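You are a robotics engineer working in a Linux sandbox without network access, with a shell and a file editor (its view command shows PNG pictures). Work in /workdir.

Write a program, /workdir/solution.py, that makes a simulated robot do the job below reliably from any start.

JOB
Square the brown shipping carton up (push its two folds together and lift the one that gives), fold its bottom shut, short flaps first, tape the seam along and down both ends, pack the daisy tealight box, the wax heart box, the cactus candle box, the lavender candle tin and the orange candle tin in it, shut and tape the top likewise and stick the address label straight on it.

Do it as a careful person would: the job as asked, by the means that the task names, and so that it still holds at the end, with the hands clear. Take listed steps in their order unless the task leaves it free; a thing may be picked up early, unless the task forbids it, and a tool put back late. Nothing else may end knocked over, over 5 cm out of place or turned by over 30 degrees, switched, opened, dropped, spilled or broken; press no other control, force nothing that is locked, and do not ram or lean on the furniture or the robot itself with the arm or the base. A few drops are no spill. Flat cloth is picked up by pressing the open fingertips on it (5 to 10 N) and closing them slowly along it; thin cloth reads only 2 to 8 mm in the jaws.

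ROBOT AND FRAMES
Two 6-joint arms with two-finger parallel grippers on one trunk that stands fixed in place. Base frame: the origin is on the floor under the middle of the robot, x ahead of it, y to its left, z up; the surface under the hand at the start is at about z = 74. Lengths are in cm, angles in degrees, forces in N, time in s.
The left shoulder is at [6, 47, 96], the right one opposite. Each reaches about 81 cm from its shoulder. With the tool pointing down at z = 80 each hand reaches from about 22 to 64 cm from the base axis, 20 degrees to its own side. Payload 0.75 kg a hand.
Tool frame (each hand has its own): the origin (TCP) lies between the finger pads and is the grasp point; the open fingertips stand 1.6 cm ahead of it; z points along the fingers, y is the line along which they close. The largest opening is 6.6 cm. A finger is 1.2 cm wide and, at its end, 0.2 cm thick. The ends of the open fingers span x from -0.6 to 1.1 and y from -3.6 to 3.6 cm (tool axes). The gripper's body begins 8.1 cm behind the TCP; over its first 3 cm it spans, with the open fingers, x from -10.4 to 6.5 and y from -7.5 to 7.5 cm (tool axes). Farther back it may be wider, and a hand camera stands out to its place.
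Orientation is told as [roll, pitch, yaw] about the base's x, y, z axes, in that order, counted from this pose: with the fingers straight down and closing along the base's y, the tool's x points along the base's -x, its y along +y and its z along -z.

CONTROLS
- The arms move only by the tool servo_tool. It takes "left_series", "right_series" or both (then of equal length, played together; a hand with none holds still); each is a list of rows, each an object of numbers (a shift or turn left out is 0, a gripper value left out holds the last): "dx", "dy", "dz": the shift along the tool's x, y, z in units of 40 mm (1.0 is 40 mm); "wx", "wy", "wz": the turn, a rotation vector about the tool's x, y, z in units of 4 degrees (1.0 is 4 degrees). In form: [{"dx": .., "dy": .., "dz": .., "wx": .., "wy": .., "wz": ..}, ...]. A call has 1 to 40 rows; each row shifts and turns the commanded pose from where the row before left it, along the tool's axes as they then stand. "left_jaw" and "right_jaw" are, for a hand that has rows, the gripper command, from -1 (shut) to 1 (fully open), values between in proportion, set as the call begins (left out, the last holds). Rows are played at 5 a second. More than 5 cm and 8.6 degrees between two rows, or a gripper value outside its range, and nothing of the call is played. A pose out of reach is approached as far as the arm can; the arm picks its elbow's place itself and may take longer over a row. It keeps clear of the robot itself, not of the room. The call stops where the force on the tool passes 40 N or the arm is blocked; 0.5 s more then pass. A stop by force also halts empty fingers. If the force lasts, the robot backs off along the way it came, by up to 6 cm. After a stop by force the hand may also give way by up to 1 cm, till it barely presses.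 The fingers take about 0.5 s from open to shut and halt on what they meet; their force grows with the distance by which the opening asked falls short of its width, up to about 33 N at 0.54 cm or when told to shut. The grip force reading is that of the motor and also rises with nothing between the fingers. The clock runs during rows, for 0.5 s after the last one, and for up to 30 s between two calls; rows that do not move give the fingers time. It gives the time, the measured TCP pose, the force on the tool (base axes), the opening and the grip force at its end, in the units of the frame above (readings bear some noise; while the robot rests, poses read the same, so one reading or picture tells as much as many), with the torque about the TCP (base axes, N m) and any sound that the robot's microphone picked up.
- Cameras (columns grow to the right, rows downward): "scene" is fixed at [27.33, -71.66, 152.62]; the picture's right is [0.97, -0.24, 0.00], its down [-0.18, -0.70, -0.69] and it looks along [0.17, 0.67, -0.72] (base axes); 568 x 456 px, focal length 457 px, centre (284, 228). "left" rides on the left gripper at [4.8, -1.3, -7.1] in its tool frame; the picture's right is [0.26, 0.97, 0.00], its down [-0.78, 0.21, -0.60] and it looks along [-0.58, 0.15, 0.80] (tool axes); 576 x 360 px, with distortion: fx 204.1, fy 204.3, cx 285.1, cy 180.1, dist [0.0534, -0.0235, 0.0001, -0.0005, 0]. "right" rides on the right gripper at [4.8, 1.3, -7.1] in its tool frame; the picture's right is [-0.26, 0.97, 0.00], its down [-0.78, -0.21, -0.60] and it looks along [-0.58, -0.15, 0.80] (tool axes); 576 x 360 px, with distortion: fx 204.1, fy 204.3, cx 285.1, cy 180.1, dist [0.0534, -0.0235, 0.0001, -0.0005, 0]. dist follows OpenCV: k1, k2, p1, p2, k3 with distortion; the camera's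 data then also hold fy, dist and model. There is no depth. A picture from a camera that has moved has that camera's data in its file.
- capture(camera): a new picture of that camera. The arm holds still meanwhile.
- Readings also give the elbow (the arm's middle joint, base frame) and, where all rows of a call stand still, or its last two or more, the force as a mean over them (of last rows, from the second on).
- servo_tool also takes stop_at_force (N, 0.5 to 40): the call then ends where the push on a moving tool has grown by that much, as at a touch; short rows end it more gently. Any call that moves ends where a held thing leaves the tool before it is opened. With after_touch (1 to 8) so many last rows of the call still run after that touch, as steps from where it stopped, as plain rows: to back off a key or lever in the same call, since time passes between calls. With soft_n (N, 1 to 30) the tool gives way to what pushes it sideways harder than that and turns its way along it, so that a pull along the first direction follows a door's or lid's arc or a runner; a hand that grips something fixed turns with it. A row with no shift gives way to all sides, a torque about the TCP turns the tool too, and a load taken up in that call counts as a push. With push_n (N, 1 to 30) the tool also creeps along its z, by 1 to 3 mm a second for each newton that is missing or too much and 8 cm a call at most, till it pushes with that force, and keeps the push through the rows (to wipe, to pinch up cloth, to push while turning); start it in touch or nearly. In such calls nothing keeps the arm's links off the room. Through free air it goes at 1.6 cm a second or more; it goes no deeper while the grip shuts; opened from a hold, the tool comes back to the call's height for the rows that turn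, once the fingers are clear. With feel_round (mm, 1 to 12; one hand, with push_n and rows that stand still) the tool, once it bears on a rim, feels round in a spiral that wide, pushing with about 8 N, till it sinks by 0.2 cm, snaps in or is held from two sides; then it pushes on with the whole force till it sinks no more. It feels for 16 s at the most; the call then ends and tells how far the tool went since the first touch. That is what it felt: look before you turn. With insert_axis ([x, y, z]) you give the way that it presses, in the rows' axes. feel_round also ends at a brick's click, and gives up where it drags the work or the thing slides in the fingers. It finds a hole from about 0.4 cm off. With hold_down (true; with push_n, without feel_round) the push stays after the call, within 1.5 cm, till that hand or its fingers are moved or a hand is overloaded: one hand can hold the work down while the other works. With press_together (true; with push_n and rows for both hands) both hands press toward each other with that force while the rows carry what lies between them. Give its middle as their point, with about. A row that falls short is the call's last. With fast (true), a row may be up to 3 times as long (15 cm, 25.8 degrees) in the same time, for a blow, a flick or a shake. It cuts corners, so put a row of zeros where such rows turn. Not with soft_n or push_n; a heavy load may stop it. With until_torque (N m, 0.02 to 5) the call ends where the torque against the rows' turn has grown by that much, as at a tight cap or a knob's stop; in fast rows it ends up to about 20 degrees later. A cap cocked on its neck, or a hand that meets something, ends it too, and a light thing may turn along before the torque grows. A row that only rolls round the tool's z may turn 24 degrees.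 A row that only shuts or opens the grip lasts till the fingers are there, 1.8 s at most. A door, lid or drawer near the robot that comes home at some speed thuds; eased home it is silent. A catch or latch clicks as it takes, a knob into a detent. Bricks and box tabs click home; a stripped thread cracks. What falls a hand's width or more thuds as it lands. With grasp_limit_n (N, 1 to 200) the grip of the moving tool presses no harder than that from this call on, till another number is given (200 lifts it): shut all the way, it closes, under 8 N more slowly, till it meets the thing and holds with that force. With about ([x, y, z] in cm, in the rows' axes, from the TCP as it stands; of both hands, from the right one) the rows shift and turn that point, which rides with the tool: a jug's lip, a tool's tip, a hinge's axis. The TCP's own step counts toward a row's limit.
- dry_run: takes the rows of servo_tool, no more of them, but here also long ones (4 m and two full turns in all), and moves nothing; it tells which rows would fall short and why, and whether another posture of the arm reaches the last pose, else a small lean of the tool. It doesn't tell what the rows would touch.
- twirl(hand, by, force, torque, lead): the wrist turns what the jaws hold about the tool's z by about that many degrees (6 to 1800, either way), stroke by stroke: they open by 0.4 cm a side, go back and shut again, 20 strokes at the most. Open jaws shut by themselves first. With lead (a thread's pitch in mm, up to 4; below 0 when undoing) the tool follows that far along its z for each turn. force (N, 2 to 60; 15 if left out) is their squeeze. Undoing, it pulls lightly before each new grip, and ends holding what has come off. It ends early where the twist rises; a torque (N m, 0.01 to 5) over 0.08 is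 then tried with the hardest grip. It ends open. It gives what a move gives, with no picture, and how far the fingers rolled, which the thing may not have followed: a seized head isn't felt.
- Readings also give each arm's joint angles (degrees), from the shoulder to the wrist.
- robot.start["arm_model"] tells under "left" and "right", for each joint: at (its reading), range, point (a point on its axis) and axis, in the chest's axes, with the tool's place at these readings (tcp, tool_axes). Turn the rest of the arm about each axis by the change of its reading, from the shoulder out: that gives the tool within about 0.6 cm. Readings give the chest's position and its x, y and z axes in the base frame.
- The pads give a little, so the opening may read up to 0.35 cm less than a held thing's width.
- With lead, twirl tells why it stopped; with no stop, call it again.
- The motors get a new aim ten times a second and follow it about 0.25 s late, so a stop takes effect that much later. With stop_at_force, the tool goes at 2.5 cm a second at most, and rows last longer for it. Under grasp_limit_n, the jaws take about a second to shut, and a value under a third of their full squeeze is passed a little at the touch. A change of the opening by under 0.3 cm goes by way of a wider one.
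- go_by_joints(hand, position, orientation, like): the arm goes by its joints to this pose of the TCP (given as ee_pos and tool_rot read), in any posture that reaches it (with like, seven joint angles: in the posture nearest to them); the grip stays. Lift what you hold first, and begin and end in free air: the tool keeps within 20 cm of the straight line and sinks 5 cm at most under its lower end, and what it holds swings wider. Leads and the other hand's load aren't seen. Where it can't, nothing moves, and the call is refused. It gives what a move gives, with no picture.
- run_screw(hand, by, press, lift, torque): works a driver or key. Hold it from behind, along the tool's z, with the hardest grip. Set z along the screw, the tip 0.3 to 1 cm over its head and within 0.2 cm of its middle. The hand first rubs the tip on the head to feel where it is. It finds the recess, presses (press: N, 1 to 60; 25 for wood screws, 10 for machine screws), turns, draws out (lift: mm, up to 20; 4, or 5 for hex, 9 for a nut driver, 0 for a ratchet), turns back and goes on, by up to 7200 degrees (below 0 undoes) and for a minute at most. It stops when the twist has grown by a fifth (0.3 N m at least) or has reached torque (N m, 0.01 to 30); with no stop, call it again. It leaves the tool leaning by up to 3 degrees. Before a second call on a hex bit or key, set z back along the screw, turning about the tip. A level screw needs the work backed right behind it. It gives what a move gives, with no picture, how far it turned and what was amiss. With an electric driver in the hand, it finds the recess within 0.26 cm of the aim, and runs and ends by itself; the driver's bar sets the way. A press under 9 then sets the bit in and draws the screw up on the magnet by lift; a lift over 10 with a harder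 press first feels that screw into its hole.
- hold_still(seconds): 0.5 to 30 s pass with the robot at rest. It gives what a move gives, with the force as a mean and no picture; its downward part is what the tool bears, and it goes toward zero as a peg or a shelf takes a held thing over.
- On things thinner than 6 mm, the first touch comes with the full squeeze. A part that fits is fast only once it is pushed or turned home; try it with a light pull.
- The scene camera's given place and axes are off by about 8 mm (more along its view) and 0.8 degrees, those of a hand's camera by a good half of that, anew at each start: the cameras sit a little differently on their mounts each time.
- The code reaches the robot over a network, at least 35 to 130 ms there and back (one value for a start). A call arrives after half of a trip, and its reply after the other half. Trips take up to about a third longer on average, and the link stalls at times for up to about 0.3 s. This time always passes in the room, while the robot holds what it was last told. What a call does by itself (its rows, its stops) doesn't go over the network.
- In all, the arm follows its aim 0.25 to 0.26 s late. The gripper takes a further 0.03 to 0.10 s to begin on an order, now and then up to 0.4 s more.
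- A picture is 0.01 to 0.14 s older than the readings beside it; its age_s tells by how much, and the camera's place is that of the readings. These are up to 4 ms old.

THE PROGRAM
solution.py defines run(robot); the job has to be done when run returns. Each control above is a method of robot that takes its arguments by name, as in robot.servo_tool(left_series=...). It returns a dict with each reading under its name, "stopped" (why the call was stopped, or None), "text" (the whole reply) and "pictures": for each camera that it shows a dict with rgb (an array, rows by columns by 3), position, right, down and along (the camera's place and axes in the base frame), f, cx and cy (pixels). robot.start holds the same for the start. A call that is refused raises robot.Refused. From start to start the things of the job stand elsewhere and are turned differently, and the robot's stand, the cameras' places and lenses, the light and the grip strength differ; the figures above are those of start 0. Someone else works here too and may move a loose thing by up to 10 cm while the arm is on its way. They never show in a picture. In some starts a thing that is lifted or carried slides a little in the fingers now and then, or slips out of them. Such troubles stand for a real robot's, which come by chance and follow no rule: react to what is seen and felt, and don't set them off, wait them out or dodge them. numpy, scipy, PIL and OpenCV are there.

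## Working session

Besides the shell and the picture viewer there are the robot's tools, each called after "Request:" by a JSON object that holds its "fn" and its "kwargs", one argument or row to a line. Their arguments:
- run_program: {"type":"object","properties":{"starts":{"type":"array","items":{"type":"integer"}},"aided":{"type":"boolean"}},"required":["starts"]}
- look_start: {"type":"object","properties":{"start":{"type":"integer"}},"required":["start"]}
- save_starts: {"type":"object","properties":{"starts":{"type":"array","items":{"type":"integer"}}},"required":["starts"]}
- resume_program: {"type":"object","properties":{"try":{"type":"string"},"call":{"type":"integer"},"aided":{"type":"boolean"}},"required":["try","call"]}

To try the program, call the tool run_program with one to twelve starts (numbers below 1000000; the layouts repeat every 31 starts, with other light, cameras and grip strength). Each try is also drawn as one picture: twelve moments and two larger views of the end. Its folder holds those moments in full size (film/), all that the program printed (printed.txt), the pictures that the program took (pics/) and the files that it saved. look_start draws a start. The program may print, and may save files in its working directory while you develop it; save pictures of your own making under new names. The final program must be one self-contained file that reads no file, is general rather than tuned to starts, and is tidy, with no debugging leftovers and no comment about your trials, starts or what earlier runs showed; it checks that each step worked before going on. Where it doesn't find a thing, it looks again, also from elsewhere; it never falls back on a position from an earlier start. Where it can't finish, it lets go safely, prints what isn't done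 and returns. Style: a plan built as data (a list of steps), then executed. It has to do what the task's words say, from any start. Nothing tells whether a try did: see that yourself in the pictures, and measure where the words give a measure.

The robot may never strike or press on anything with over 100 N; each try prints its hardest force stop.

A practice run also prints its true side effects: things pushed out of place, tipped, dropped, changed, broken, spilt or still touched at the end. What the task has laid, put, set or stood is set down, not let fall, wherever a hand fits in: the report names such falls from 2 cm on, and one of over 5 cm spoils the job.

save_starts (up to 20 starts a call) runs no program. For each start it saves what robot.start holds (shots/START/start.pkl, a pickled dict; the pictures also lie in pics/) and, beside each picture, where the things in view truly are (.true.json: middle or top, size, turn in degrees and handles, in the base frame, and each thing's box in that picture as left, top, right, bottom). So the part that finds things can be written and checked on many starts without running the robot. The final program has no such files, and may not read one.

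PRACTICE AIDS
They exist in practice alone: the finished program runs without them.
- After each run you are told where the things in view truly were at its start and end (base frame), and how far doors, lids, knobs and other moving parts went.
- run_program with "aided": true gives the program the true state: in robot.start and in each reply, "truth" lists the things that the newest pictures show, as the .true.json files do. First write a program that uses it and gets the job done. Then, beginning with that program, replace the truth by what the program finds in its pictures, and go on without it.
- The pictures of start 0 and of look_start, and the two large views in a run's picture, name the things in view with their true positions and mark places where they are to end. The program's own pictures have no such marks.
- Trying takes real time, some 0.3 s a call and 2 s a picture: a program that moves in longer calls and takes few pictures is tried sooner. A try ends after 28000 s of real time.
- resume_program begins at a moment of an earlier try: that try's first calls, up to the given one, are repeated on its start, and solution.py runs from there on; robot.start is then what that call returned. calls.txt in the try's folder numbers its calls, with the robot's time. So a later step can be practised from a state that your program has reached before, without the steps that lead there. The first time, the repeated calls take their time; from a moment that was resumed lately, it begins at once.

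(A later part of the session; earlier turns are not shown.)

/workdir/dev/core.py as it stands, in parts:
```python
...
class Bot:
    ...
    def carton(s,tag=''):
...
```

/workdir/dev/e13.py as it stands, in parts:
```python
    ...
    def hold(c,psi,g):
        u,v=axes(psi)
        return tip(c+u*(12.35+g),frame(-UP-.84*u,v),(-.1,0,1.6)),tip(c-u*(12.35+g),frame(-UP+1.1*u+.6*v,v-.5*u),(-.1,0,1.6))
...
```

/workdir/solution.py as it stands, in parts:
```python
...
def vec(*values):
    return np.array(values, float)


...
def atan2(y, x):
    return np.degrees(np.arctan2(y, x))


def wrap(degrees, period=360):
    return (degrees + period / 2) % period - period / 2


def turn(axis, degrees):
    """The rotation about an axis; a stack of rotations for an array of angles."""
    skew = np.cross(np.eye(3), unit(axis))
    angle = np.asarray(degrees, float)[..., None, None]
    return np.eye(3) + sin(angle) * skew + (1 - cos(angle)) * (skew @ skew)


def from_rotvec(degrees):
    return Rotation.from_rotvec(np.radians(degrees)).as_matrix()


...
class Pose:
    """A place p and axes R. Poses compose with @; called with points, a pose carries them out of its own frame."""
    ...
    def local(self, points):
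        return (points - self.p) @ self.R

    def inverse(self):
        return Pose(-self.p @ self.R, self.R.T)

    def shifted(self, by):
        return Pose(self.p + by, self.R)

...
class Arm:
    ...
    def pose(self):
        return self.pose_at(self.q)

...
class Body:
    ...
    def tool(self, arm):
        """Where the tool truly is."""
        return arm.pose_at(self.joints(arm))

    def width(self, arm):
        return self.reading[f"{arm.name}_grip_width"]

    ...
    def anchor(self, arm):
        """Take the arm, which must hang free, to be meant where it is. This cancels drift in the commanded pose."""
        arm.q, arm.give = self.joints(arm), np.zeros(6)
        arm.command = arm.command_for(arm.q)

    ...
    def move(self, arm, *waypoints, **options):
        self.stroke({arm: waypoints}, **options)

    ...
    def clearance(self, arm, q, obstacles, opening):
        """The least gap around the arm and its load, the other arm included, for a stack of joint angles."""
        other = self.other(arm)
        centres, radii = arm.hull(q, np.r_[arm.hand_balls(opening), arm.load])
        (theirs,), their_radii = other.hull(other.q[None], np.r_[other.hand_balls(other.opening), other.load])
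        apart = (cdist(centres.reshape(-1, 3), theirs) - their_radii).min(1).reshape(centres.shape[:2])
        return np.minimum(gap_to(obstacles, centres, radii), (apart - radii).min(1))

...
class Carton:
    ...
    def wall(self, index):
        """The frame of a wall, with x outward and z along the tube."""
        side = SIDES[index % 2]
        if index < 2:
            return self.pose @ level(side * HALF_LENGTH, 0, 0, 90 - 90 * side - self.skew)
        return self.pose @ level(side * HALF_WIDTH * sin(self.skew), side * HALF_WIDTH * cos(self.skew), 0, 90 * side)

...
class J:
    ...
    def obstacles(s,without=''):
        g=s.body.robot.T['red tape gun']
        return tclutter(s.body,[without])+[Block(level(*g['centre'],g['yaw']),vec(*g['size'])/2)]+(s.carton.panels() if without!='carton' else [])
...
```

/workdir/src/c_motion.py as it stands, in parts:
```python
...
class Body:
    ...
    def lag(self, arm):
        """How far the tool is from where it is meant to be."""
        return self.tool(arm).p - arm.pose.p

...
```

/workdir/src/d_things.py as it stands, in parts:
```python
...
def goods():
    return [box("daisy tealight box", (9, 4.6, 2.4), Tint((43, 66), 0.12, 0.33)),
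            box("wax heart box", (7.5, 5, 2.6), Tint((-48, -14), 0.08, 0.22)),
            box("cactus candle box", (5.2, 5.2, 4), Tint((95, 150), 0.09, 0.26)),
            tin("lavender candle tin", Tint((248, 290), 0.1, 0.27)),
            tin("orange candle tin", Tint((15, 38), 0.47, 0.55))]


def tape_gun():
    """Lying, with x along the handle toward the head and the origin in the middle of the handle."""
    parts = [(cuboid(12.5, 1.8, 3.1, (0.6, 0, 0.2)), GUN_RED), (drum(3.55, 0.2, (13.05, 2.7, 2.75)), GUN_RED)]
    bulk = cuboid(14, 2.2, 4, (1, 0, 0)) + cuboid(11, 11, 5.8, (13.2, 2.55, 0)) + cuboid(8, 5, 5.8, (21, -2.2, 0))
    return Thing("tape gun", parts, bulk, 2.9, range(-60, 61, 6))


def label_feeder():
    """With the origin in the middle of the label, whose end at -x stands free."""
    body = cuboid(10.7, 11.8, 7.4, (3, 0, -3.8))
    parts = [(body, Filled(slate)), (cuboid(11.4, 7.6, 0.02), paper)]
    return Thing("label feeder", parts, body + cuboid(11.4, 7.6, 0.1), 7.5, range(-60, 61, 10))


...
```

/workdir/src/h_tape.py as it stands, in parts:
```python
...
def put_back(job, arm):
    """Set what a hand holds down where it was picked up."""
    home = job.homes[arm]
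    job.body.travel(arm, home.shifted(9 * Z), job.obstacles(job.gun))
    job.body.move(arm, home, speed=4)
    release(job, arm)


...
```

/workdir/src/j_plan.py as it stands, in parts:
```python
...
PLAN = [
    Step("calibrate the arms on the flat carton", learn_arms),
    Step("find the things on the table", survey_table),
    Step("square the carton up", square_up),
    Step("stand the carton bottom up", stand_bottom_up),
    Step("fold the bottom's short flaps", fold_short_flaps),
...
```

```bash
cd /workdir && cat src/h_tape.py src/i_goods.py src/j_plan.py
```

```text
# ---------------------------------------------------------------------------------------------------------------------
# Taping
# ---------------------------------------------------------------------------------------------------------------------

ROLLER, ROLLER_RADIUS = vec(23.55, -3.35, 0), 1.1
GUN_WEIGHT, GUN_MIDDLE = 2.8, vec(11.5, 1.5, 0)
GUN_BALLS = np.array([(x, 0, 0, 1.7) for x in (-4.5, -2, 0.5, 3, 5.5)]
                     + [(13.2 + 3 * cos(angle), 2.55 + 3 * sin(angle), 0, 3.2) for angle in range(0, 360, 45)]
                     + [(x, y, 1.6 * side, 1.4) for side in SIDES for x, y in (ROLLER[:2], (21.5, -1.8), (19, -1.5))])
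GUN_GRASP = Pose((4.5, 0, -0.7), axes_along(vec(sin(35), 0, -cos(35)), -Y))
GUN_HANG = Pose((4.7, -0.1, -0.95), axes_along(vec(sin(51), 0, -cos(51)), -Y))  # sunk until its handle meets the hand
GRIP_STIFFNESS = 0.7  # N m per degree

# Stretches of the tape's way. For each point: x and z on the carton, the way that the surface faces there, the gun's
# lean, and the forces that press the roller on and pull it along.
UP_THE_FIRST_END = [[(-END, 0, -90, -51, 4, 0)],
                    [(-END, 1.5, -90, -53, 4, 2), (-END, 4.3, -90, -54, 4, 1.5)]]
ONTO_THE_SEAM = [[(-END, TOP, -45, -54, 5, 1.5), (-12, TOP, 0, -25, 7, 1), (-9, TOP, 0, -20, 9, 1)],
                 [(-5.5, TOP, 0, -20, 10, 0.8)], [(-2, TOP, 0, -20, 10, 0.5)]]
ALONG_THE_SEAM = [[(1, TOP, 0, 5, 9, 0.5)], [(4, TOP, 0, 22, 9, 0.5)], [(7.5, TOP, 0, 25, 9, 0.5)],
                  [(11.3, TOP, 0, 30, 9, 0.5)]]
DOWN_THE_SECOND_END = [[(END + 0.3, TOP, 45, 40, 0, 1), (END + 0.4, 3.8, 90, 52, 0, 0), (END + 0.3, 2.6, 90, 60, 0, 0),
                        (END, 2.6, 90, 60, 7, 0)],
                       [(END, 0, 90, 60, 9, 0.5)]]
CUT = [(END, 0, 90, lean, 6, 1) for lean in (50, 42, 38, 34, 30)]


def roller_at(carton, grip, x, z, facing, lean, push=0.0, pull=0.0):
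    """The waypoint at which the gun's roller bears on the carton."""
    outward, onward = carton.R @ turn(Y, facing)[:, 2], carton.R @ turn(Y, facing)[:, 0]
    axes = carton.R @ turn(Y, lean) @ np.c_[-Z, -X, Y]
    gun = Pose(carton(x, -0.4, z) + ROLLER_RADIUS * outward - axes @ ROLLER, axes)
    tool, force = gun @ grip, pull * onward - push * outward
    moment = np.cross(gun(ROLLER) - tool.p, force) / 100
    return Press(Pose(tool.p, turn(axes[:, 2], moment @ axes[:, 2] / GRIP_STIFFNESS) @ tool.R), force + GUN_WEIGHT * Z,
                 moment + np.cross(gun(GUN_MIDDLE) - tool.p, GUN_WEIGHT * Z) / 100)


def take_gun(job):
    body, right, gun = job.body, job.right, job.gun
    if right in job.homes:
        return
    hover_over(job, right, gun, lambda: (gun.pose @ GUN_GRASP).shifted(9 * Z), 5)
    grasp = gun.pose @ GUN_GRASP
    body.settle(right, grasp.shifted(4 * Z))
    body.settle(right, grasp, 0.3)
    body.set_jaws(right, 0, 0.6)
    if not 1.7 < body.width(right) < 2.7:
        body.set_jaws(right, 5)
        raise Trouble("the hand has missed the tape gun's handle")
    job.homes[right], right.opening = grasp, body.width(right)
    right.load = np.c_[GUN_HANG.local(GUN_BALLS[:, :3]), GUN_BALLS[:, 3]]
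    body.move(right, grasp.shifted(9 * Z))
    body.anchor(right)


def gun_in_hand(job, views):
    """The tool's pose on the gun, as the pictures show it."""
    tool = job.body.tool(job.right)

    def grip(x):
        return GUN_HANG @ Pose(x[:3], from_rotvec(x[3:]))

    def model(x):
        return [(placed(blocks, tool @ grip(x).inverse()), paint) for blocks, paint in job.gun.parts]

    x, d, matched = refine(views, model, (0.4, 0.1, 0.4, 1, 5, 1), (1.5, 1, 0.6, 0.4))
    log('   in hand', x, d, round(matched, 2))
    return grip(x) if matched > 0.45 else GUN_HANG


def lay_tape(job, grip, stretches):
    """Roll the gun along stretches, pressing harder wherever the tape is not heard to come off the roll."""
    body, harder = job.body, 0.0
    for stretch in stretches:
        for attempt in range(4):
            points = [(*point[:4], point[4] + harder * (point[4] > 0), point[5]) for point in stretch[-bool(attempt):]]
            body.move(job.right, *(roller_at(job.carton.pose, grip, *point) for point in points), speed=3, turn_rate=15)
            dbg(job, ('tape', grip, points[-1]), False)
            if "snap" in body.heard:
                raise Trouble("the tape has parted")
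            if "rip" in body.heard or harder >= 6:
                break
            harder += 2


def tape_seam(job):
    """One strip of tape: up the near end, along the seam, down the far end, and cut."""
    body, left, right = job.body, job.left, job.right
    take_gun(job)
    start = (-END - 3.5, 1.5, -90, -51)
    body.travel(right, roller_at(job.carton.pose, GUN_HANG, *start).pose, job.obstacles(job.gun))
    views = job.look(left, right)
    job.carton = find_carton(views, job.carton, 0) or job.carton
    pose, grip = job.carton.pose, gun_in_hand(job, views)
    body.settle(right, roller_at(pose, grip, -END - 1.5, 0, -90, -51).pose, 0.3)
    dbg(job, ('tape', grip, 'ready'))
    lay_tape(job, grip, UP_THE_FIRST_END)
    lay_tape(job, grip, ONTO_THE_SEAM)

    gun_lane = Block(pose @ Pose((10, 6, 30)), (40, 10, 24))
    spot = pose(4, -6.3, TOP)
    ease, q = body.ease(left, touching(spot + 1.5 * Z, Z, ATTITUDES), ATTITUDES, job.obstacles() + [gun_lane], SHUT)
    axes = ATTITUDES[(np.minimum(ease, 1) - np.abs(q - left.q).max(1) / 150).argmax()]
    log('   beside', ease.max().round(1), angle_between(axes, left.pose.R).round())
    body.move(left, left.pose.shifted(2.5 * Z))
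    body.anchor(left)
    body.set_jaws(left, SHUT)
    body.settle(left, touch(spot + 1.5 * Z, Z, axes).pose, 0.4)
    body.move(left, touch(spot, Z, axes), touch(spot, Z, axes, 16), speed=2)

    lay_tape(job, grip, ALONG_THE_SEAM)
    lay_tape(job, grip, DOWN_THE_SECOND_END)
    dbg(job, 'far wall')
    for point in CUT:
        body.move(right, roller_at(pose, grip, *point), speed=3, turn_rate=15)
        dbg(job, ('tape', grip, point), False)
        if "snap" in body.heard:
            break
    body.move(right, roller_at(pose, grip, END + 3, 1, 90, 38), roller_at(pose, grip, END + 4, 9, 90, 38))
    body.anchor(right)
    body.move(left, left.pose.shifted(6 * Z))
    body.anchor(left)


def put_back(job, arm):
    """Set what a hand holds down where it was picked up."""
    home = job.homes[arm]
    job.body.travel(arm, home.shifted(9 * Z), job.obstacles(job.gun))
    job.body.move(arm, home, speed=4)
    release(job, arm)


def return_gun(job):
    if job.right in job.homes:
        put_back(job, job.right)
    job.find(job.gun, job.look(job.right))


def check_tape(job):
    """See that the tape lies along the seam and on both ends."""
    views, pose = job.survey_carton(), job.carton.pose
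    patches = {"seam": (Z, lattice(np.linspace(-11, 11, 12), (-1, 1), (TOP,))),
               "near end": (-X, lattice((-END,), (-1, 1), (2, 3, 4))), "far end": (X, lattice((END,), (-1, 1), (2, 3, 4)))}
    for name, (normal, points) in patches.items():
        facing = [view for view in views if unit(pose.local(view.pose.p) - points.mean(0)) @ normal > 0.25]
        votes = sum((view.votes(TAPE_BROWN, pose(points)) for view in facing), np.zeros(len(points)))
        log('   tape on', name, len(facing), (votes > 0).mean().round(2), (votes < 0).mean().round(2))


# ---------------------------------------------------------------------------------------------------------------------
# Packing and labelling
# ---------------------------------------------------------------------------------------------------------------------

FLOOR = 0.7  # the height of the carton's floor above the table
PACKING_LEAN = 18


def hover_over(job, arm, thing, hover, opening):
    """Bring a hand to its hover pose at a thing and look at the thing from there, following it if it has been moved."""
    for _ in range(4):
        expected = thing.pose
        job.body.travel(arm, hover(), job.obstacles(), opening)
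        job.find(thing, job.look(arm, scene=False))
        if cdist(marks_on(thing.blocks()), marks_on(placed(thing.bulk, expected))).min(1).max() < 1.5:
            return
    raise Trouble(f"the {thing.name} keeps moving")


def release(job, arm, opening=WIDE, rise=9):
    job.body.set_jaws(arm, opening, 0.6)
    job.homes.pop(arm)
    arm.load = arm.load[:0]
    job.body.move(arm, arm.pose.shifted(rise * Z), speed=8)
    job.body.anchor(arm)


def leaning(headings, lean):
    """Attitudes with level jaws and the fingers leaning toward the headings."""
    return turn(Z, headings) @ turn(Y, -lean) @ POINTING_DOWN


def grasp_place(middles, attitudes):
    return middles + 0.55 * Z - attitudes @ vec(0.35, 0, 0.6)


def grasp_headings(good, yaw):
    return yaw + np.arange(0, 360, max(good.yaws.stop, 15))


def grasp_ease(job, arm, good, middles, attitudes):
    """How easily a hand comes down on a good, for stacks of places of the good and attitudes of the hand."""
    places, obstacles = grasp_place(middles, attitudes), job.obstacles(good, TABLE_TOP)
    ease, q = job.body.ease(arm, places, attitudes, obstacles, WIDE)
    ease = np.minimum(ease, arm.comfort(*arm.solve(places + 9 * Z, attitudes)))
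    return np.minimum(ease, AMPLE) - np.abs(q[:, 5]) / 600


def best_grasp(job, arm, good, leans):
    """The ease, lean and attitude of the best grasp on a good where it stands."""
    options = [(lean, axes) for lean in leans for axes in leaning(grasp_headings(good, good.pose.yaw), lean)]
    leans, attitudes = map(np.array, zip(*options))
    ease = grasp_ease(job, arm, good, good.pose.p, attitudes)
    best = (ease - np.abs(leans) / 80).argmax()
    return ease[best], leans[best], attitudes[best]


def pick_up(job, arm, good, leans):
    """Take a good off the table; returns the lean at which it is held."""
    body = job.body

    def grasp():
        axes = best_grasp(job, arm, good, leans)[2]
        return Pose(grasp_place(good.pose.p, axes), axes)

    hover_over(job, arm, good, lambda: grasp().shifted(9 * Z), WIDE)
    lean = min(leans, key=lambda option: abs(sin(option) + arm.pose.R[2, 0]))
    axes = min(leaning(grasp_headings(good, good.pose.yaw), lean), key=lambda option: angle_between(option, arm.pose.R))
    pose = Pose(grasp_place(good.pose.p, axes), axes)
    body.settle(arm, pose.shifted((good.height + 1.3) * Z), speed=8)
    body.move(arm, pose.shifted((good.height - 0.7) * Z), speed=3)
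    dbg(job, ('good', good, arm, 'down', lean), False)
    if body.lag(arm)[2] > 0.7:
        raise Trouble(f"a finger has come down on the {good.name}")
    body.move(arm, pose, speed=3)
    body.set_jaws(arm, 0, 0.6)
    if body.width(arm) < 3.5:
        body.set_jaws(arm, WIDE)
        raise Trouble(f"the hand has missed the {good.name}")
    job.homes[arm], arm.opening = pose, body.width(arm)
    corners = pose.local(marks_on(good.blocks())[::5])
    arm.load = np.c_[corners, np.full(len(corners), 0.3)]
    body.move(arm, pose.shifted(7 * Z), speed=8)
    body.anchor(arm)
    dbg(job, ('good', good, arm, 'up', lean), False)
    return lean


def hand_over(job, good):
    """With the left hand, move a good to a free spot that the right hand reaches."""
    body, left, right = job.body, job.left, job.right
    job.rest(right)
    lean = pick_up(job, left, good, (0, 10, -10, 20, -20, 30, 40))
    spots = lattice(np.arange(job.edge + 5, 54, 1.5), np.arange(-8, 15, 1.5), (good.pose.p[2],))
    spots = spots[gap_to(job.obstacles(good, TABLE_TOP), spots[:, None], 0) > 3]
    headings = np.arange(0, 360, 15)
    middles, turns = np.repeat(spots, len(headings), 0), np.tile(headings, len(spots))
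    outline = marks_on(good.bulk)[::3] @ np.swapaxes(turn(Z, turns), 1, 2)
    room = gap_to(job.obstacles(good, TABLE_TOP), middles[:, None] + outline, 0.5)
    giving = np.minimum(room, grasp_ease(job, left, good, middles, leaning(turns, lean))).reshape(len(spots), -1)
    left.q, held = REST_POSTURES[0], left.q
    taking = grasp_ease(job, right, good, middles, leaning(turns, PACKING_LEAN)).reshape(len(spots), -1)
    left.q = held
    taking = np.max([np.roll(taking, shift, 1) for shift in grasp_headings(good, 0) // 15], 0)
    best = (np.minimum(giving, taking) + 0.1 * (giving + taking)).argmax()
    log('   spot', middles[best], turns[best], giving.ravel()[best].round(1), taking.ravel()[best].round(1))
    axes = leaning(turns[best], lean)
    pose = Pose(grasp_place(middles[best], axes), axes)
    body.travel(left, pose.shifted(6 * Z), job.obstacles(good))
    body.move(left, pose.shifted(1.5 * Z), pose, speed=4)
    good.pose = level(*middles[best], turns[best])
    release(job, left)


def lower_in(job, good, landing, resting):
    """Lower the good in the right hand into the carton at one spot, slide it on to another and set it down."""
    body, right, pose = job.body, job.right, job.carton.pose
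    axes = leaning(pose.yaw - 90, PACKING_LEAN)

    def over(spot, height):
        return Pose(grasp_place(vec(*pose(*spot, 0)[:2], TABLE + FLOOR + good.height + height), axes), axes)

    entry = (0, landing[1])
    body.travel(right, over(entry, 13), job.obstacles(good))
    job.confirm_carton()
    body.move(right, over(entry, 5.5), speed=8)
    body.settle(right, over(landing, 4.5), 0.3)
    body.move(right, over(landing, 0.7), over(resting, 0.7), over(resting, 0), speed=4)
    dbg(job, ('good', good, right, 'in', 0))
    release(job, right, min(body.width(right) + 1, WIDE), 2 * good.height)
    good.pose = None


def shove_to_end(job, good, spot):
    """Push a flat box that lies across the carton up to the end wall, to leave the middle free."""
    body, right, pose = job.body, job.right, job.carton.pose
    side, half_width = np.sign(spot[0]), good.bulk[0].half[1]
    inward, height = -side * pose.R[:, 0], TABLE + FLOOR + 1.2 - pose.p[2]
    points = [pose(side * x, spot[1], z) for x, z in ((abs(spot[0]) - half_width - 1.2, height + 3),
                                                       (abs(spot[0]) - half_width - 1.2, height),
                                                       (HALF_LENGTH - 2 * half_width - 0.4, height))]
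    options = ATTITUDES[(angle_between(ATTITUDES, right.pose.R) < 50) & (ATTITUDES[..., 2] @ inward < 0.1)]
    cost = angle_between(options, right.pose.R) / 100
    stages = [Stage(touching(point, inward, options), options, job.obstacles(TABLE_TOP, job.carton)
                    + job.carton.blocks()[:8], cost) for point in points]
    attitudes, e = choose_attitudes(right, stages, SHUT)
    log('   shove', round(e, 1))
    above, behind, home = (touch(point, inward, axes) for point, axes in zip(points, attitudes))
    body.set_jaws(right, SHUT)
    body.move(right, above, behind, home)
    dbg(job, ('good', good, right, 'shoved', 0), False)
    body.move(right, above)


def pack(job, index, landing, resting, shove=False):
    body, right, good = job.body, job.right, job.goods[index]
    job.rest(job.left)
    if best_grasp(job, right, good, (PACKING_LEAN,))[0] < 0.5:
        hand_over(job, good)
        job.rest(job.left)
    pick_up(job, right, good, (PACKING_LEAN,))
    lower_in(job, good, landing, resting)
    if shove:
        shove_to_end(job, good, resting)
    pose = job.carton.pose
    axes = leaning(pose.yaw - 90, PACKING_LEAN)
    body.move(right, Pose(pose(0, -1, 5), axes), Pose(pose(0, 1, 13), axes), speed=8)
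    body.set_jaws(right, WIDE)
    body.anchor(right)
    floor = pose(lattice(np.arange(-10, 10.1), np.arange(-6, 6.1), (TABLE + FLOOR + good.height - pose.p[2],)))
    seen = find_thing(job.look(right, scene=False), good, floor)
    log('   packed at', seen and pose.local(seen.p))


def take_label(job):
    """Pinch the label's free end with the left hand and draw it off the feeder."""
    body, left, feeder = job.body, job.left, job.feeder

    def pinch(x, z):
        return fingertip_at(feeder.pose(x, 0, z), axes_along(feeder.pose.R @ vec(cos(35), 0, -sin(35)), -Z))

    job.rest(job.right)
    job.face(left, feeder.pose.p, 12)
    job.find(feeder, job.look(left))
    body.travel(left, pinch(-7.5, 0.6), job.obstacles(), 3)
    body.settle(left, pinch(-6.7, 0.2))
    body.move(left, pinch(-3.9, -0.1), speed=3)
    body.set_jaws(left, 0, 0.8)
    body.move(left, pinch(-5, 1), pinch(-7, 4), pinch(-9, 9), speed=3)
    body.anchor(left)
    left.load = np.array([(0, 0, 5, 4), (0, 0, 9, 4)])
    dbg(job, 'label up')


def stick_label(job):
    """Lay the label along the carton beside the seam, far end first, and press it on with the right hand."""
    body, left, right, pose = job.body, job.left, job.right, job.carton.pose
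    along, aside, far_end, free_length = pose.R[:, 0], 4.1, -5.0, 9.5
    laying = axes_along(-along - 0.75 * Z, -Z)
    pressing = min((axes_along(0.7 * along - Z, side * pose.R[:, 1]) for side in SIDES),
                   key=lambda axes: abs(right.solve(pose(0, aside, TOP), axes)[0][5]))

    def dab(x, height=0.0, force=0.0):
        return touch(pose(x, aside, TOP + height), Z, pressing, force)

    body.travel(left, fingertip_at(pose(far_end + 5.2, aside, TOP + 11), laying), job.obstacles())
    body.travel(right, dab(far_end - 7, 4).pose, job.obstacles(), 4.5)
    job.confirm_carton()
    dbg(job, 'label over', False)
    body.move(left, *(fingertip_at(pose(far_end + free_length * cos(angle), aside, TOP + free_length * sin(angle)), laying)
                      for angle in (55, 40, 25, 12, 4)), speed=3)
    body.move(right, dab(far_end + 1.7, 2), dab(far_end + 1.7), dab(far_end + 1.7, force=8))
    dbg(job, 'label laid')
    body.set_jaws(left, 1)
    left.load = left.load[:0]
    body.move(left, left.pose.shifted(4 * along + 1.5 * Z), speed=2)
    body.move(left, left.pose.shifted(9 * along + 5 * Z))
    for last, x in itertools.pairwise(far_end + vec(1.7, 4.4, 7.1, 9.8)):
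        body.move(right, dab(last, 1.5), dab(x, 1.5), dab(x), dab(x, force=8))
    body.move(right, dab(x, 6))
    for arm in body.arms:
        body.anchor(arm)
    dbg(job, 'label done')


# ---------------------------------------------------------------------------------------------------------------------
# The plan
# ---------------------------------------------------------------------------------------------------------------------

@dataclass
class Step:
    what: str
    action: object
    arguments: tuple = ()
    tries: int = 3


def clear_hands(job):
    job.rest(job.left, job.right)


PLAN = [
    Step("calibrate the arms on the flat carton", learn_arms),
    Step("find the things on the table", survey_table),
    Step("square the carton up", square_up),
    Step("stand the carton bottom up", stand_bottom_up),
    Step("fold the bottom's short flaps", fold_short_flaps),
    Step("fold the bottom's long flaps", fold_long_flaps),
    Step("tape the bottom", tape_seam),
    Step("put the tape gun back", return_gun),
    Step("check the bottom's tape", check_tape),
    Step("turn the carton upright", turn_upright),
    Step("open the top wide", open_wide),
    Step("pack the daisy tealight box", pack, (0, (1, -2.3), (2.8, -2.5), True)),
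    Step("pack the wax heart box", pack, (1, (-1, -2.6), (-2.8, -2.8), True)),
    Step("pack the cactus candle box", pack, (2, (-1, -2.5), (-3.2, -5.2))),
    Step("pack the lavender candle tin", pack, (3, (2.8, 0), (3.3, -5.2))),
    Step("pack the orange candle tin", pack, (4, (0.3, 1.7), (0.3, 1.7))),
    Step("bring the carton back to its working place", bring_to, (-15, WORKING_YAW)),
    Step("fold the top's short flaps", fold_short_flaps),
    Step("fold the top's long flaps", fold_long_flaps),
    Step("tape the top", tape_seam),
    Step("put the tape gun back", return_gun),
    Step("check the top's tape", check_tape),
    Step("take the address label", take_label),
    Step("stick the address label on", stick_label),
    Step("take the hands clear", clear_hands),
]
```

```bash
cd /workdir && cat dev/harness.py dev/b dev/mock2.py dev/lg dev/last dev/mont.py; cat tmp/vt.py; ls runs | tail; ls shots/11 shots/11/pics; cat shots/11/pics/*scene*.true.json | head -c 5000
```

```text
# ======================= development harness =======================
from scipy.optimize import least_squares
import pickle, json, os, sys, time, traceback
np.set_printoptions(precision=2, suppress=True, linewidth=200)
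def log(*a):
    with open('log.txt','a') as f: print(*a,file=f)
class Spy:
    def __init__(s,robot): s.r=robot; s.start=robot.start; s.n=0; s.T={}; s.note(robot.start); s.mock=(type(robot).__name__=='M')
    def __getstate__(s): return {k:v for k,v in s.__dict__.items() if k not in('r','start')}
    def note(s,r):
        for t in r.get('truth') or []: s.T[t['name'].replace('brown shipping ','').replace('carton ','')]=dict(t,n=s.n)
        extra=[l[:250] for l in r.get('text','').split('\n') if l and not l.startswith(('left_','right_','clock','chest','left joints','right joints','truth','stops so far','heard: rip'))]
        if extra and 'clock' in r: log('  TEXT',s.n,extra)
        return r
    def servo_tool(s,**k): s.n+=1; return s.note(s.r.servo_tool(**k))
    def hold_still(s,**k): s.n+=1; return s.note(s.r.hold_still(**k))
    def capture(s,camera):
        s.n+=1
        if s.mock: return {}
        r=s.note(s.r.capture(camera=camera)); cv2.imwrite(f'c{s.n:03d}_{camera[0]}.png',r['pictures'][camera]['rgb'][...,::-1]); return r
class Pk(pickle.Pickler):
    def persistent_id(s,o): return o.__name__ if isinstance(o,type) and globals().get(o.__name__) is o and o.__module__==Pose.__module__ else None
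class Un(pickle.Unpickler):
    def persistent_load(s,n): return globals()[n]
def mark(b,tag=''):
    b.reading={k:v for k,v in b.reading.items() if k not in('pictures','truth')}
    with open(f'st{b.robot.n:03d}.pkl','wb') as f: Pk(f).dump(b)
    log(f'== mark {b.robot.n} {tag} t={b.reading.get("clock")}')
def restore(robot,run,n):
    b=Un(open(f'/workdir/runs/{run}/st{n:03d}.pkl','rb')).load(); b.robot.r=robot; b.robot.mock=(type(robot).__name__=='M')
    if b.robot.mock: robot.b=b
    return b
def cap(b,*cs):
    for c in cs: b.robot.capture(camera=c)
def show(b,tag='',arms=None):
    o=f'#{b.robot.n} {tag}'
    for a in arms or b.arms:
        t=b.tool(a); o+=f" | {a.name[0]} tip={t(0,0,1.6).round(1)} e={(t.p-a.pose.p).round(1)} F={np.round(b.reading[a.name+'_force']).astype(int)} q={a.q.round().astype(int)}"
    log(o)
def tbox(b):
    t=b.robot.T['carton']; P=level(*t['centre'],t['yaw']+180); s=b.robot.T['inside']['top']
    if P.R[1,0]<0: P=level(*t['centre'],t['yaw'])
    return level(s[0],s[1],t['centre'][2],P.yaw) if b.robot.T['inside']['n']>=t['n'] else Pose(P(0,-8.675*(1 if t['centre'][2]>84 else -1),0),P.R)
def tstate(b,tag=''):
    T={k:t for k,t in b.robot.T.items() if t['n']==b.robot.n}; o=f'#{b.robot.n} {tag}'
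    if 'carton' in T: t=T['carton']; o+=f" box {tbox(b).p.round(1)} {t['yaw']} tilt {t['tilt']}"
    o+=''.join(f" {k[0]}W {T[k]['now']}" for k in('left wall','right wall') if k in T)
    log(o+''.join(f" {k[0]}{e[0].upper()} {T[f'{k} {e} flap']['now']:.0f}" for e in('bottom','top') for k in('left','right','front','back') if f'{k} {e} flap' in T))
def tclutter(b,skip=()):
    return [Block(level(*t['centre'],t['yaw']),vec(*t['size'])/2) for k,t in b.robot.T.items() if k.endswith(('box','tin','feeder','label')) and k not in skip]+[Block(Pose((0,0,70)),(20,70,13.3))]
def tgun(b,guess):
    if b.robot.mock: return guess
    t=b.robot.T['red tape gun']; c=vec(*t['centre']); h=vec(*t['handles'][0]); f=lambda x:from_rotvec(x)@guess.R
    x=least_squares(lambda x:np.r_[(f(x)@vec(9.33,0,1.78)-(c-h))/.05,(np.degrees(np.arccos(-f(x)[2,1]))-t['tilt'])/.4*(t['tilt']>5),x*.05,(x@guess.R[:,0])*.7],np.zeros(3)).x
    return Pose(h,f(x))
def run(robot):
    t0=time.time()
    try: main(robot)
    except Exception as e: log('ABORT',repr(e),[(f.name,f.line[:60]) for f in traceback.extract_tb(e.__traceback__)[1:5]])
    log('wall',round(time.time()-t0),'cpu',round(time.process_time()))
#!/bin/sh
cd /workdir; cat src/*.py dev/harness.py > solution.py; for f in "$@"; do cat dev/$f >> solution.py; done
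[ -n "$NOMOCK" ] || python3 dev/mock2.py
import sys,os,numpy as np
os.makedirs('/workdir/tmp/mock',exist_ok=True); os.chdir('/workdir/tmp/mock'); os.system('rm -f *')
sys.path.insert(0,'/workdir'); sys.dont_write_bytecode=True
import solution as S
class M:
    is_mock=1; start={}
    def servo_tool(s,**k):
        r=dict(s.b.reading,text='heard: rip',stopped=None); r['clock']=round(r['clock']+.7+max([len(v) for v in k.values() if isinstance(v,list)]+[0])/5,1)
        for a in s.b.arms: r[a.name+'_joint angles']=np.insert(a.q-a.zero_error,2,0)
        return r
    hold_still=servo_tool
S.run(M()); os.system('cut -c1-200 log.txt | tail -%s'%os.environ.get('N',8))
#!/bin/sh
cd /workdir; cat ${1:-$(dev/last)}/log.txt | sed 's/  */ /g; s/\[ /[/g; s/ \]/]/g' | cut -c1-230
#!/bin/bash
ls -d /workdir/runs/*/ | sort | tail -${1:-1} | head -1
#!/usr/bin/env python3
"""mont.py cols scale file[:x0,y0,x1,y1] ... -> tmp/a.png"""
import sys
from PIL import Image, ImageDraw
import os; os.path.exists("/workdir/tmp/a.png") and os.remove("/workdir/tmp/a.png")
cols=int(sys.argv[1]); sc=float(sys.argv[2]); ims=[]
for f in sys.argv[3:]:
    n,*c=f.split(":"); n=sorted(__import__("glob").glob(n))[-1]; im=Image.open(n).convert('RGB')
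    if c: im=im.crop(tuple(map(int,c[0].split(','))))
    im=im.resize((int(im.width*sc),int(im.height*sc)),Image.LANCZOS)
    ImageDraw.Draw(im).text((2,2),'/'.join(n.split('/')[-3:]).replace('pics/',''),fill=(255,255,0)); ims.append(im)
w=max(i.width for i in ims); h=max(i.height for i in ims)
o=Image.new('RGB',(w*cols,h*((len(ims)+cols-1)//cols)))
for k,i in enumerate(ims): o.paste(i,((k%cols)*w,(k//cols)*h))
o.save('/workdir/tmp/a.png'); print(o.size)
import sys,glob; sys.dont_write_bytecode=True
import pickle,json,time
for f in sorted(glob.glob('/workdir/src/[a-e]*.py')): exec(compile(open(f).read(),f,'exec'))
np.set_printoptions(precision=2,suppress=True,linewidth=200)
LOG=[]
def log(*a): LOG.append(a)
def shot(s):
    st=pickle.load(open(f'/workdir/shots/{s}/start.pkl','rb'))
    D={t['name']:t for c in('scene','left','right') for t in (lambda T:T if isinstance(T,list) else T['things'])(json.load(open(f'/workdir/shots/{s}/pics/000_{c}.true.json')))}
    return st,D,[View(Eye(c,None if c=='scene' else Arm(c)),st['pictures'][c],st) for c in('scene','left','right')]
def recs(d):
    out={}; f=open(d+'/rec.pkl','rb'); last={}
    try:
        while 1:
            n,c,r=pickle.load(f); last={**last,**r}; out[n]=last
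    except EOFError: return out
def cal(s):
    d=f'/workdir/runs/011_start{s}'; R=recs(d); E={c[0]:Eye(c,None if c=='scene' else Arm(c)) for c in('scene','left','right')}
    V=[View(E[f[-5]],dict(json.load(open(f[:-3]+'json')),rgb=cv2.imread(f)[...,::-1]),R[int(f[-9:-6])]) for f in sorted(glob.glob(d+'/c*_?.png'))]
    return E,V,{t['name']:t for n in R for t in R[n]['truth']}
FLAT=Carton(Pose(R=turn(X,-90)),88)
def draw(v,parts,sc=1,crop=True,size=300):
    hsv=cv2.merge([v.hue,v.saturation,v.value]); im=np.clip(cv2.cvtColor(hsv,cv2.COLOR_HSV2BGR)*215,0,255)
    m=np.dstack([v.hidden*120.,v.share_of(parts[0][1])*255,v.share_of(parts[0][1])*255]); P=np.concatenate([v.project(marks_on(b)) for b,_ in parts])
    P=np.clip(P,0,im.shape[1::-1]); c=(P.min(0)+P.max(0))/2; k=size/((P.max(0)-P.min(0)).max()*1.2+20); A=np.c_[np.eye(2)*k,size/2-c*k]
    im,m=[cv2.warpAffine(np.uint8(i),A,(size,size)) for i in(im,m)]
    for b,p in parts:
        o=Outline(v,b,p,.6)
        for q in v.project(marks_on(b)): cv2.circle(im,tuple(np.int32(np.clip(q*k+A[:,2],-9,9999)).tolist()),0,(255,0,0),-1)
        for q in o.edges: cv2.circle(m,tuple(np.int32(q*k+A[:,2]).tolist()),1,(0,0,255),-1)
    return np.hstack([im,m])
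def sheet(ims,cols=3):
    ims=ims+[ims[0]*0]*(-len(ims)%cols); cv2.imwrite('/workdir/tmp/a.png',np.vstack([np.hstack(ims[i:i+cols]) for i in range(0,len(ims),cols)]))
def tflat(D):
    t=D['brown shipping carton inside'] if 'brown shipping carton' not in D and 0 else D.get('brown shipping carton')
    if t: return level(*t['centre'],t['yaw']+180)@Pose((-8.6,0,0))
    t=D.get('brown shipping carton back wall')
    return None
def calibrated(s):
    E,V,D=cal(s); z,p,yaw=pickle.load(open(f'/workdir/tmp/cal{s}.pkl','rb'))
    for h,(mp,mR,a) in z.items():
        E[h].mount_error=Pose(mp,mR)
        if a: E[h].arm.zero_error,E[h].arm.base_error=a
    T=tflat(D); return E,V,D,level(*p[:2],T.p[2],yaw)@T.inverse()
037_start11
038_start11
039_start11
040_start11
041_start11
042_start11
043_start11
044_start11
045_start11
046_start11
shots/11:
pics
start.pkl

shots/11/pics:
000_left.json
000_left.png
000_left.true.json
000_right.json
000_right.png
000_right.true.json
000_scene.json
000_scene.png
000_scene.true.json
{"time_s": 0.0, "things": [{"name": "brown shipping carton", "centre": [41.7, -11.5, 74.2], "size": [24.0, 10.1, 0.4], "yaw": -84.0, "tilt": 0, "foot_top_z": [74.0, 74.3], "box": [252, 224, 368, 274]}, {"name": "daisy tealight box", "centre": [42.2, 21.9, 75.2], "size": [9.0, 4.6, 2.4], "yaw": -75.0, "tilt": 0, "foot_top_z": [74.0, 76.4], "box": [113, 275, 181, 334]}, {"name": "brown shipping carton inside", "top": [37.3, -11.9, 82.8], "size": [22.8, 15.8], "yaw": -84.0}, {"name": "wax heart box", "centre": [33.7, 25.1, 75.3], "size": [7.5, 5.0, 2.6], "yaw": -82.0, "tilt": 0, "foot_top_z": [74.0, 76.6], "box": [119, 321, 187, 382]}, {"name": "cactus candle box", "centre": [31.8, 11.5, 76.0], "size": [5.2, 5.2, 4.0], "yaw": -38.0, "tilt": 0, "foot_top_z": [74.0, 78.0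], "box": [223, 289, 263, 335]}, {"name": "lavender candle tin", "centre": [46.2, 9.4, 75.9], "size": [5.4, 5.4, 3.8], "yaw": -85.0, "tilt": 0, "foot_top_z": [74.0, 77.8], "box": [189, 233, 224, 271]}, {"name": "orange candle tin", "centre": [59.5, 24.9, 75.9], "size": [5.4, 5.4, 3.8], "yaw": 122.0, "tilt": 0, "foot_top_z": [74.0, 77.8], "box": [65, 226, 103, 264]}, {"name": "address label", "centre": [57.1, 12.1, 81.5], "size": [7.6, 11.4, 0.0], "yaw": -80.0, "tilt": 0, "foot_top_z": [81.4, 81.6], "box": [118, 174, 196, 224]}, {"name": "brown shipping carton left bottom flap", "centre": [32.4, -8.9, 74.9], "handles": [[29.2, -11.9, 75.0]], "moves": "turns", "axis": [0.1, -0.99, 0.03], "pivot": [36.7, -8.5, 74.9], "now": 0.0, "shut_open": [90.0, 0.0], "box": [293, 223, 401, 300]}, {"name": "brown shipping carton front bottom flap", "centre": [32.4, -12.4, 74.2], "handles": [[28.5, -8.9, 74.2]], "moves": "turns", "axis": [-0.1, 1.0, 0.0], "pivot": [36.7, -12.0, 74.2], "now": 0.0, "shut_open": [90.0, 0.0], "box": [294, 225, 429, 303]}, {"name": "brown shipping carton left wall", "centre": [41.4, -8.0, 74.9], "moves": "turns", "axis": [-1.0, -0.1, 0.0], "pivot": [42.2, -16.5, 75.0], "now": 2.0, "shut_open": [90.0, 0.0], "box": [254, 197, 364, 271]}, {"name": "brown shipping carton back bottom flap", "centre": [34.0, -29.3, 75.2], "handles": [[30.9, -33.5, 75.2]], "moves": "turns", "axis": [0.1, -1.0, 0.0], "pivot": [38.3, -28.9, 75.2], "now": 0.0, "shut_open": [90.0, 0.0], "box": [367, 171, 488, 249]}, {"name": "brown shipping carton left top flap", "centre": [50.3, -7.1, 74.9], "handles": [[53.8, -6.8, 74.9]], "moves": "turns", "axis": [-0.1, 0.99, -0.03], "pivot": [46.0, -7.6, 74.9], "now": 0.0, "shut_open": [90.0, 0.0], "box": [225, 177, 325, 240]}, {"name": "label feeder",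 "centre": [59.7, 12.6, 77.7], "size": [12.0, 11.8, 7.5], "yaw": -80.0, "tilt": 0, "foot_top_z": [74.0, 81.5], "box": [99, 164, 198, 254]}, {"name": "brown shipping carton front top flap", "centre": [51.1, -10.6, 74.2], "handles": [[54.5, -10.3, 74.2]], "moves": "turns", "axis": [0.1, -1.0, 0.0], "pivot": [46.8, -11.0, 74.2], "now": 0.0, "shut_open": [90.0, 0.0], "box": [224, 178, 324, 240]}, {"name": "brown shipping carton back wall", "centre": [43.4, -28.4, 75.2], "moves": "turns", "axis": [-1.0, -0.1, 0.0], "pivot": [44.5, -40.4, 75.0], "now": 178.0, "shut_open": [90.0, 0.0], "box": [324, 149, 451, 224]}]}
```

View /workdir/start0/pics/000_scene.png

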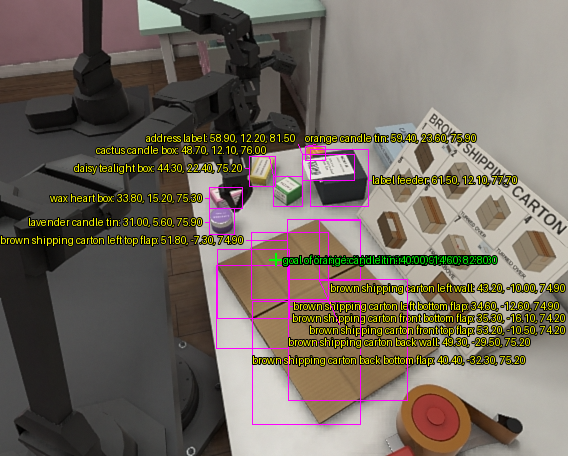

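```bash
cd /workdir && cp dev/harness.py dev/harness_old.py && cat >> src/j_plan.py <<'EOF'


def let_go(job):
    """Back both hands away from whatever they touch, and set down what they hold."""
    body = job.body
    for arm in body.arms:
        if body.clearance(arm, arm.q[None], job.obstacles(), arm.opening)[0] < 1:
            body.move(arm, arm.pose.shifted(3 * Z - 3 * arm.pose.R[:, 2]))
            body.anchor(arm)
    for arm in list(job.homes):
        put_back(job, arm)


def carry_out(job, step):
    """Do a step, trying again after a trouble; tells whether it is done."""
    for _ in range(step.tries):
        try:
            step.action(job, *step.arguments)
            return True
        except (Trouble, job.body.robot.Refused) as trouble:
            print(f"Could not {step.what}: {trouble}.")
            dbg(job, ('trouble', trouble))
        try:
            let_go(job)
        except (Trouble, job.body.robot.Refused) as trouble:
            print(f"Could not let go: {trouble}.")
    return False


def run(robot):
    job = Job(robot)
    for index, step in enumerate(PLAN):
        if not carry_out(job, step):
            print("Not done: " + "; ".join(undone.what for undone in PLAN[index:]) + ".")
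            return
    print("The carton is packed, taped and labelled.")
EOF
cat > dev/harness.py <<'EOF'


# ======================= development harness =======================
from scipy.optimize import least_squares
import pickle, json, os, sys, time, traceback, types
np.set_printoptions(precision=2, suppress=True, linewidth=200)
RESUME=None; UNTIL=99; FROM=None; HOOK=None; STOP_ON_TROUBLE=False
def log(*a):
    with open('log.txt','a') as f: print(*a,file=f)
class Spy:
    def __init__(s,robot): s.r=robot; s.start=robot.start; s.n=0; s.T={}; s.Refused=robot.Refused; s.note(robot.start)
    def __getstate__(s): return {k:v for k,v in s.__dict__.items() if k not in('r','start','Refused')}
    def note(s,r):
        for t in r.get('truth') or []: s.T[t['name'].replace('brown shipping ','').replace('carton ','')]=dict(t,n=s.n)
        extra=[l[:250] for l in r.get('text','').split('\n') if l and not l.startswith(('left_','right_','clock','chest','left joints','right joints','truth','stops so far')) and l.replace('rip','').strip(' ,.')!='heard:']
        if extra and 'clock' in r: log('  TEXT',s.n,extra)
        with open('rec.pkl','ab') as f: pickle.dump((s.n,{k:v for k,v in r.items() if k not in('pictures','text','arm_model')}),f)
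        return r
    def servo_tool(s,**k): s.n+=1; return s.note(s.r.servo_tool(**k))
    def hold_still(s,**k): s.n+=1; return s.note(s.r.hold_still(**k))
    def capture(s,camera):
        s.n+=1
        r=s.note(s.r.capture(camera=camera)); p=r['pictures'][camera]; cv2.imwrite(f'c{s.n:03d}_{camera[0]}.png',p['rgb'][...,::-1])
        json.dump({k:(v.tolist() if hasattr(v,'tolist') else v) for k,v in p.items() if k!='rgb'},open(f'c{s.n:03d}_{camera[0]}.json','w')); return r
class Pk(pickle.Pickler):
    def persistent_id(s,o): return o.__name__ if isinstance(o,(type,types.FunctionType)) and globals().get(o.__name__) is o and o.__module__==Pose.__module__ else None
class Un(pickle.Unpickler):
    def persistent_load(s,n): return globals()[n]
def mark(job,index):
    b=job.body; b.reading={k:v for k,v in b.reading.items() if k not in('pictures','truth')}
    with open(f'st{b.robot.n:03d}.pkl','wb') as f: Pk(f).dump((job,index))
    log(f'== mark {b.robot.n} t={b.reading.get("clock")} cpu={time.process_time():.0f} next {index}: {PLAN[index].what if index<len(PLAN) else "END"}')
def restore(robot,run,n):
    job,index=Un(open(f'/workdir/runs/{run}/st{n:03d}.pkl','rb')).load(); job.body.robot.r=robot; job.body.robot.Refused=robot.Refused
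    for old,new in zip((job.gun,job.feeder,*job.goods),(tape_gun(),label_feeder(),*goods())): old.parts,old.bulk=new.parts,new.bulk
    return job,index
def tcarton(job):
    """truth in the frame of the believed carton"""
    T=job.body.robot.T; n=job.body.robot.n; o=''
    if job.carton and 'carton' in T and T['carton']['n']==n:
        t=T['carton']; c=vec(*t['centre']); w=min((job.carton.wall(i).p for i in(2,3)),key=lambda p:np.linalg.norm(p-c))
        o+=f" d={((c-w)@turn(Z,job.carton.pose.yaw)).round(1)} dyaw={wrap(t['yaw']-job.carton.pose.yaw,180):.0f} tilt {t['tilt']}"
    T={k:t for k,t in T.items() if t['n']==n}
    o+=''.join(f" {k[0]}W {T[k]['now']:.0f}" for k in('left wall','right wall') if k in T)
    for e in('bottom','top'): o+=f' {e[0].upper()}:'+','.join(f"{T[f'{k} {e} flap']['now']:.0f}" if f'{k} {e} flap' in T else '?' for k in('left','right','front','back'))
    return o
def tgun(job,guess):
    t=job.body.robot.T.get('red tape gun')
    if not t or t['n']!=job.body.robot.n: return None
    c=vec(*t['centre']); h=vec(*t['handles'][0]); f=lambda x:from_rotvec(x)@guess.R
    x=least_squares(lambda x:np.r_[(f(x)@vec(9.33,1.78,0)-(c-h))/.05,(np.degrees(np.arccos(f(x)[2,2]))-t['tilt'])/.4*(t['tilt']>5),x*.05,(x@guess.R[:,0])*.7],np.zeros(3)).x
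    return Pose(h,f(x))
def dbg(job,tag,picture=True):
    b=job.body; T=b.robot.T
    if picture: b.robot.capture(camera='scene')
    o=f'#{b.robot.n} '
    if isinstance(tag,str): log(o+tag+tcarton(job),'lag',*(b.lag(a).round(1) for a in b.arms))
    elif tag[0]=='trouble':
        log(o+'!!TROUBLE',tag[1],[f.name for f in traceback.extract_tb(tag[1].__traceback__)[1:]],tcarton(job))
        if STOP_ON_TROUBLE: raise KeyboardInterrupt
    elif tag[0]=='tape':
        g0=b.tool(job.right)@tag[1].inverse(); g=tgun(job,g0); P=job.carton.pose
        lean=lambda g:round(atan2(-g.R[:,0]@P.R[:,0],-g.R[2,0]))
        log(o+'tape',np.round(tag[2],1) if not isinstance(tag[2],str) else tag[2],'est',P.local(g0(ROLLER)).round(1),lean(g0),*(('true',P.local(g(ROLLER)).round(1),lean(g)) if g else ()),'rips',b.heard.count('rip'),'SNAP'*('snap' in b.heard),tcarton(job).split(' tilt')[0])
    elif tag[0]=='good':
        _,good,arm,what,lean=tag; t=T.get(good.name)
        if t and t['n']==b.robot.n:
            c=vec(*t['centre']); log(o+what,good.name[:6],arm.name[0],lean,'in tool',b.tool(arm).local(c).round(1),'in carton',job.carton.pose.local(c).round(1),'yaw',round(wrap(t['yaw']-job.carton.pose.yaw,180)),'tilt',t['tilt'],'w',b.width(arm),'lag',b.lag(arm).round(1),tcarton(job).split(' tilt')[0])
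        else: log(o+what,good.name[:6],arm.name[0],lean,'unseen','w',b.width(arm),'lag',b.lag(arm).round(1))
def tthings(job):
    T=job.body.robot.T; o=''
    for th,k in [(job.gun,'red tape gun'),(job.feeder,'address label')]+[(g,g.name) for g in job.goods]:
        if th.pose and k in T:
            t=T[k]; d=vec(*(t['handles'][0] if th is job.gun else t['centre']))-th.pose.p; dy=wrap(t['yaw']-th.pose.yaw,90)*(len(th.yaws)>1)
            if np.abs(d).max()>.35 or abs(dy)>3: o+=f' {th.name[:6]} {d.round(1)} {dy:.0f}'
    return o
def run(robot):
    t0=time.time()
    try:
        if RESUME: job,first=restore(robot,*RESUME)
        else: job,first=Job(Spy(robot)),0
        if type(robot).__name__=='M': robot.job=job
        if HOOK: HOOK(job)
        for index in range(first if FROM is None else FROM,min(len(PLAN),UNTIL)):
            if not carry_out(job,PLAN[index]): log('FAILED',PLAN[index].what); break
            log('   state'+tcarton(job)+tthings(job)); mark(job,index+1)
        else: log('FINISHED')
    except KeyboardInterrupt: pass
    except Exception as e: log('ABORT',repr(e),[(f.name,f.line[:70]) for f in traceback.extract_tb(e.__traceback__)[-4:]])
    log('wall',round(time.time()-t0),'cpu',round(time.process_time()))
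EOF
cat > dev/b <<'EOF'
#!/bin/bash
# dev/b [python statements...]  -> solution.py with harness
cd /workdir; cat src/*.py dev/harness.py > solution.py; for f in "$@"; do if [ -f "dev/$f" ]; then cat dev/$f; else echo "$f"; fi >> solution.py; done
python3 -m pyflakes solution.py 2>/dev/null | grep -v "imported but\|redefinition"; python3 -B -c "import solution"
EOF
dev/b UNTIL=4 STOP_ON_TROUBLE=1; du -sh runs; df -h . | tail -1
```

```text
406M	runs
/dev/vda        252G  1.9G   80G   3% /
```

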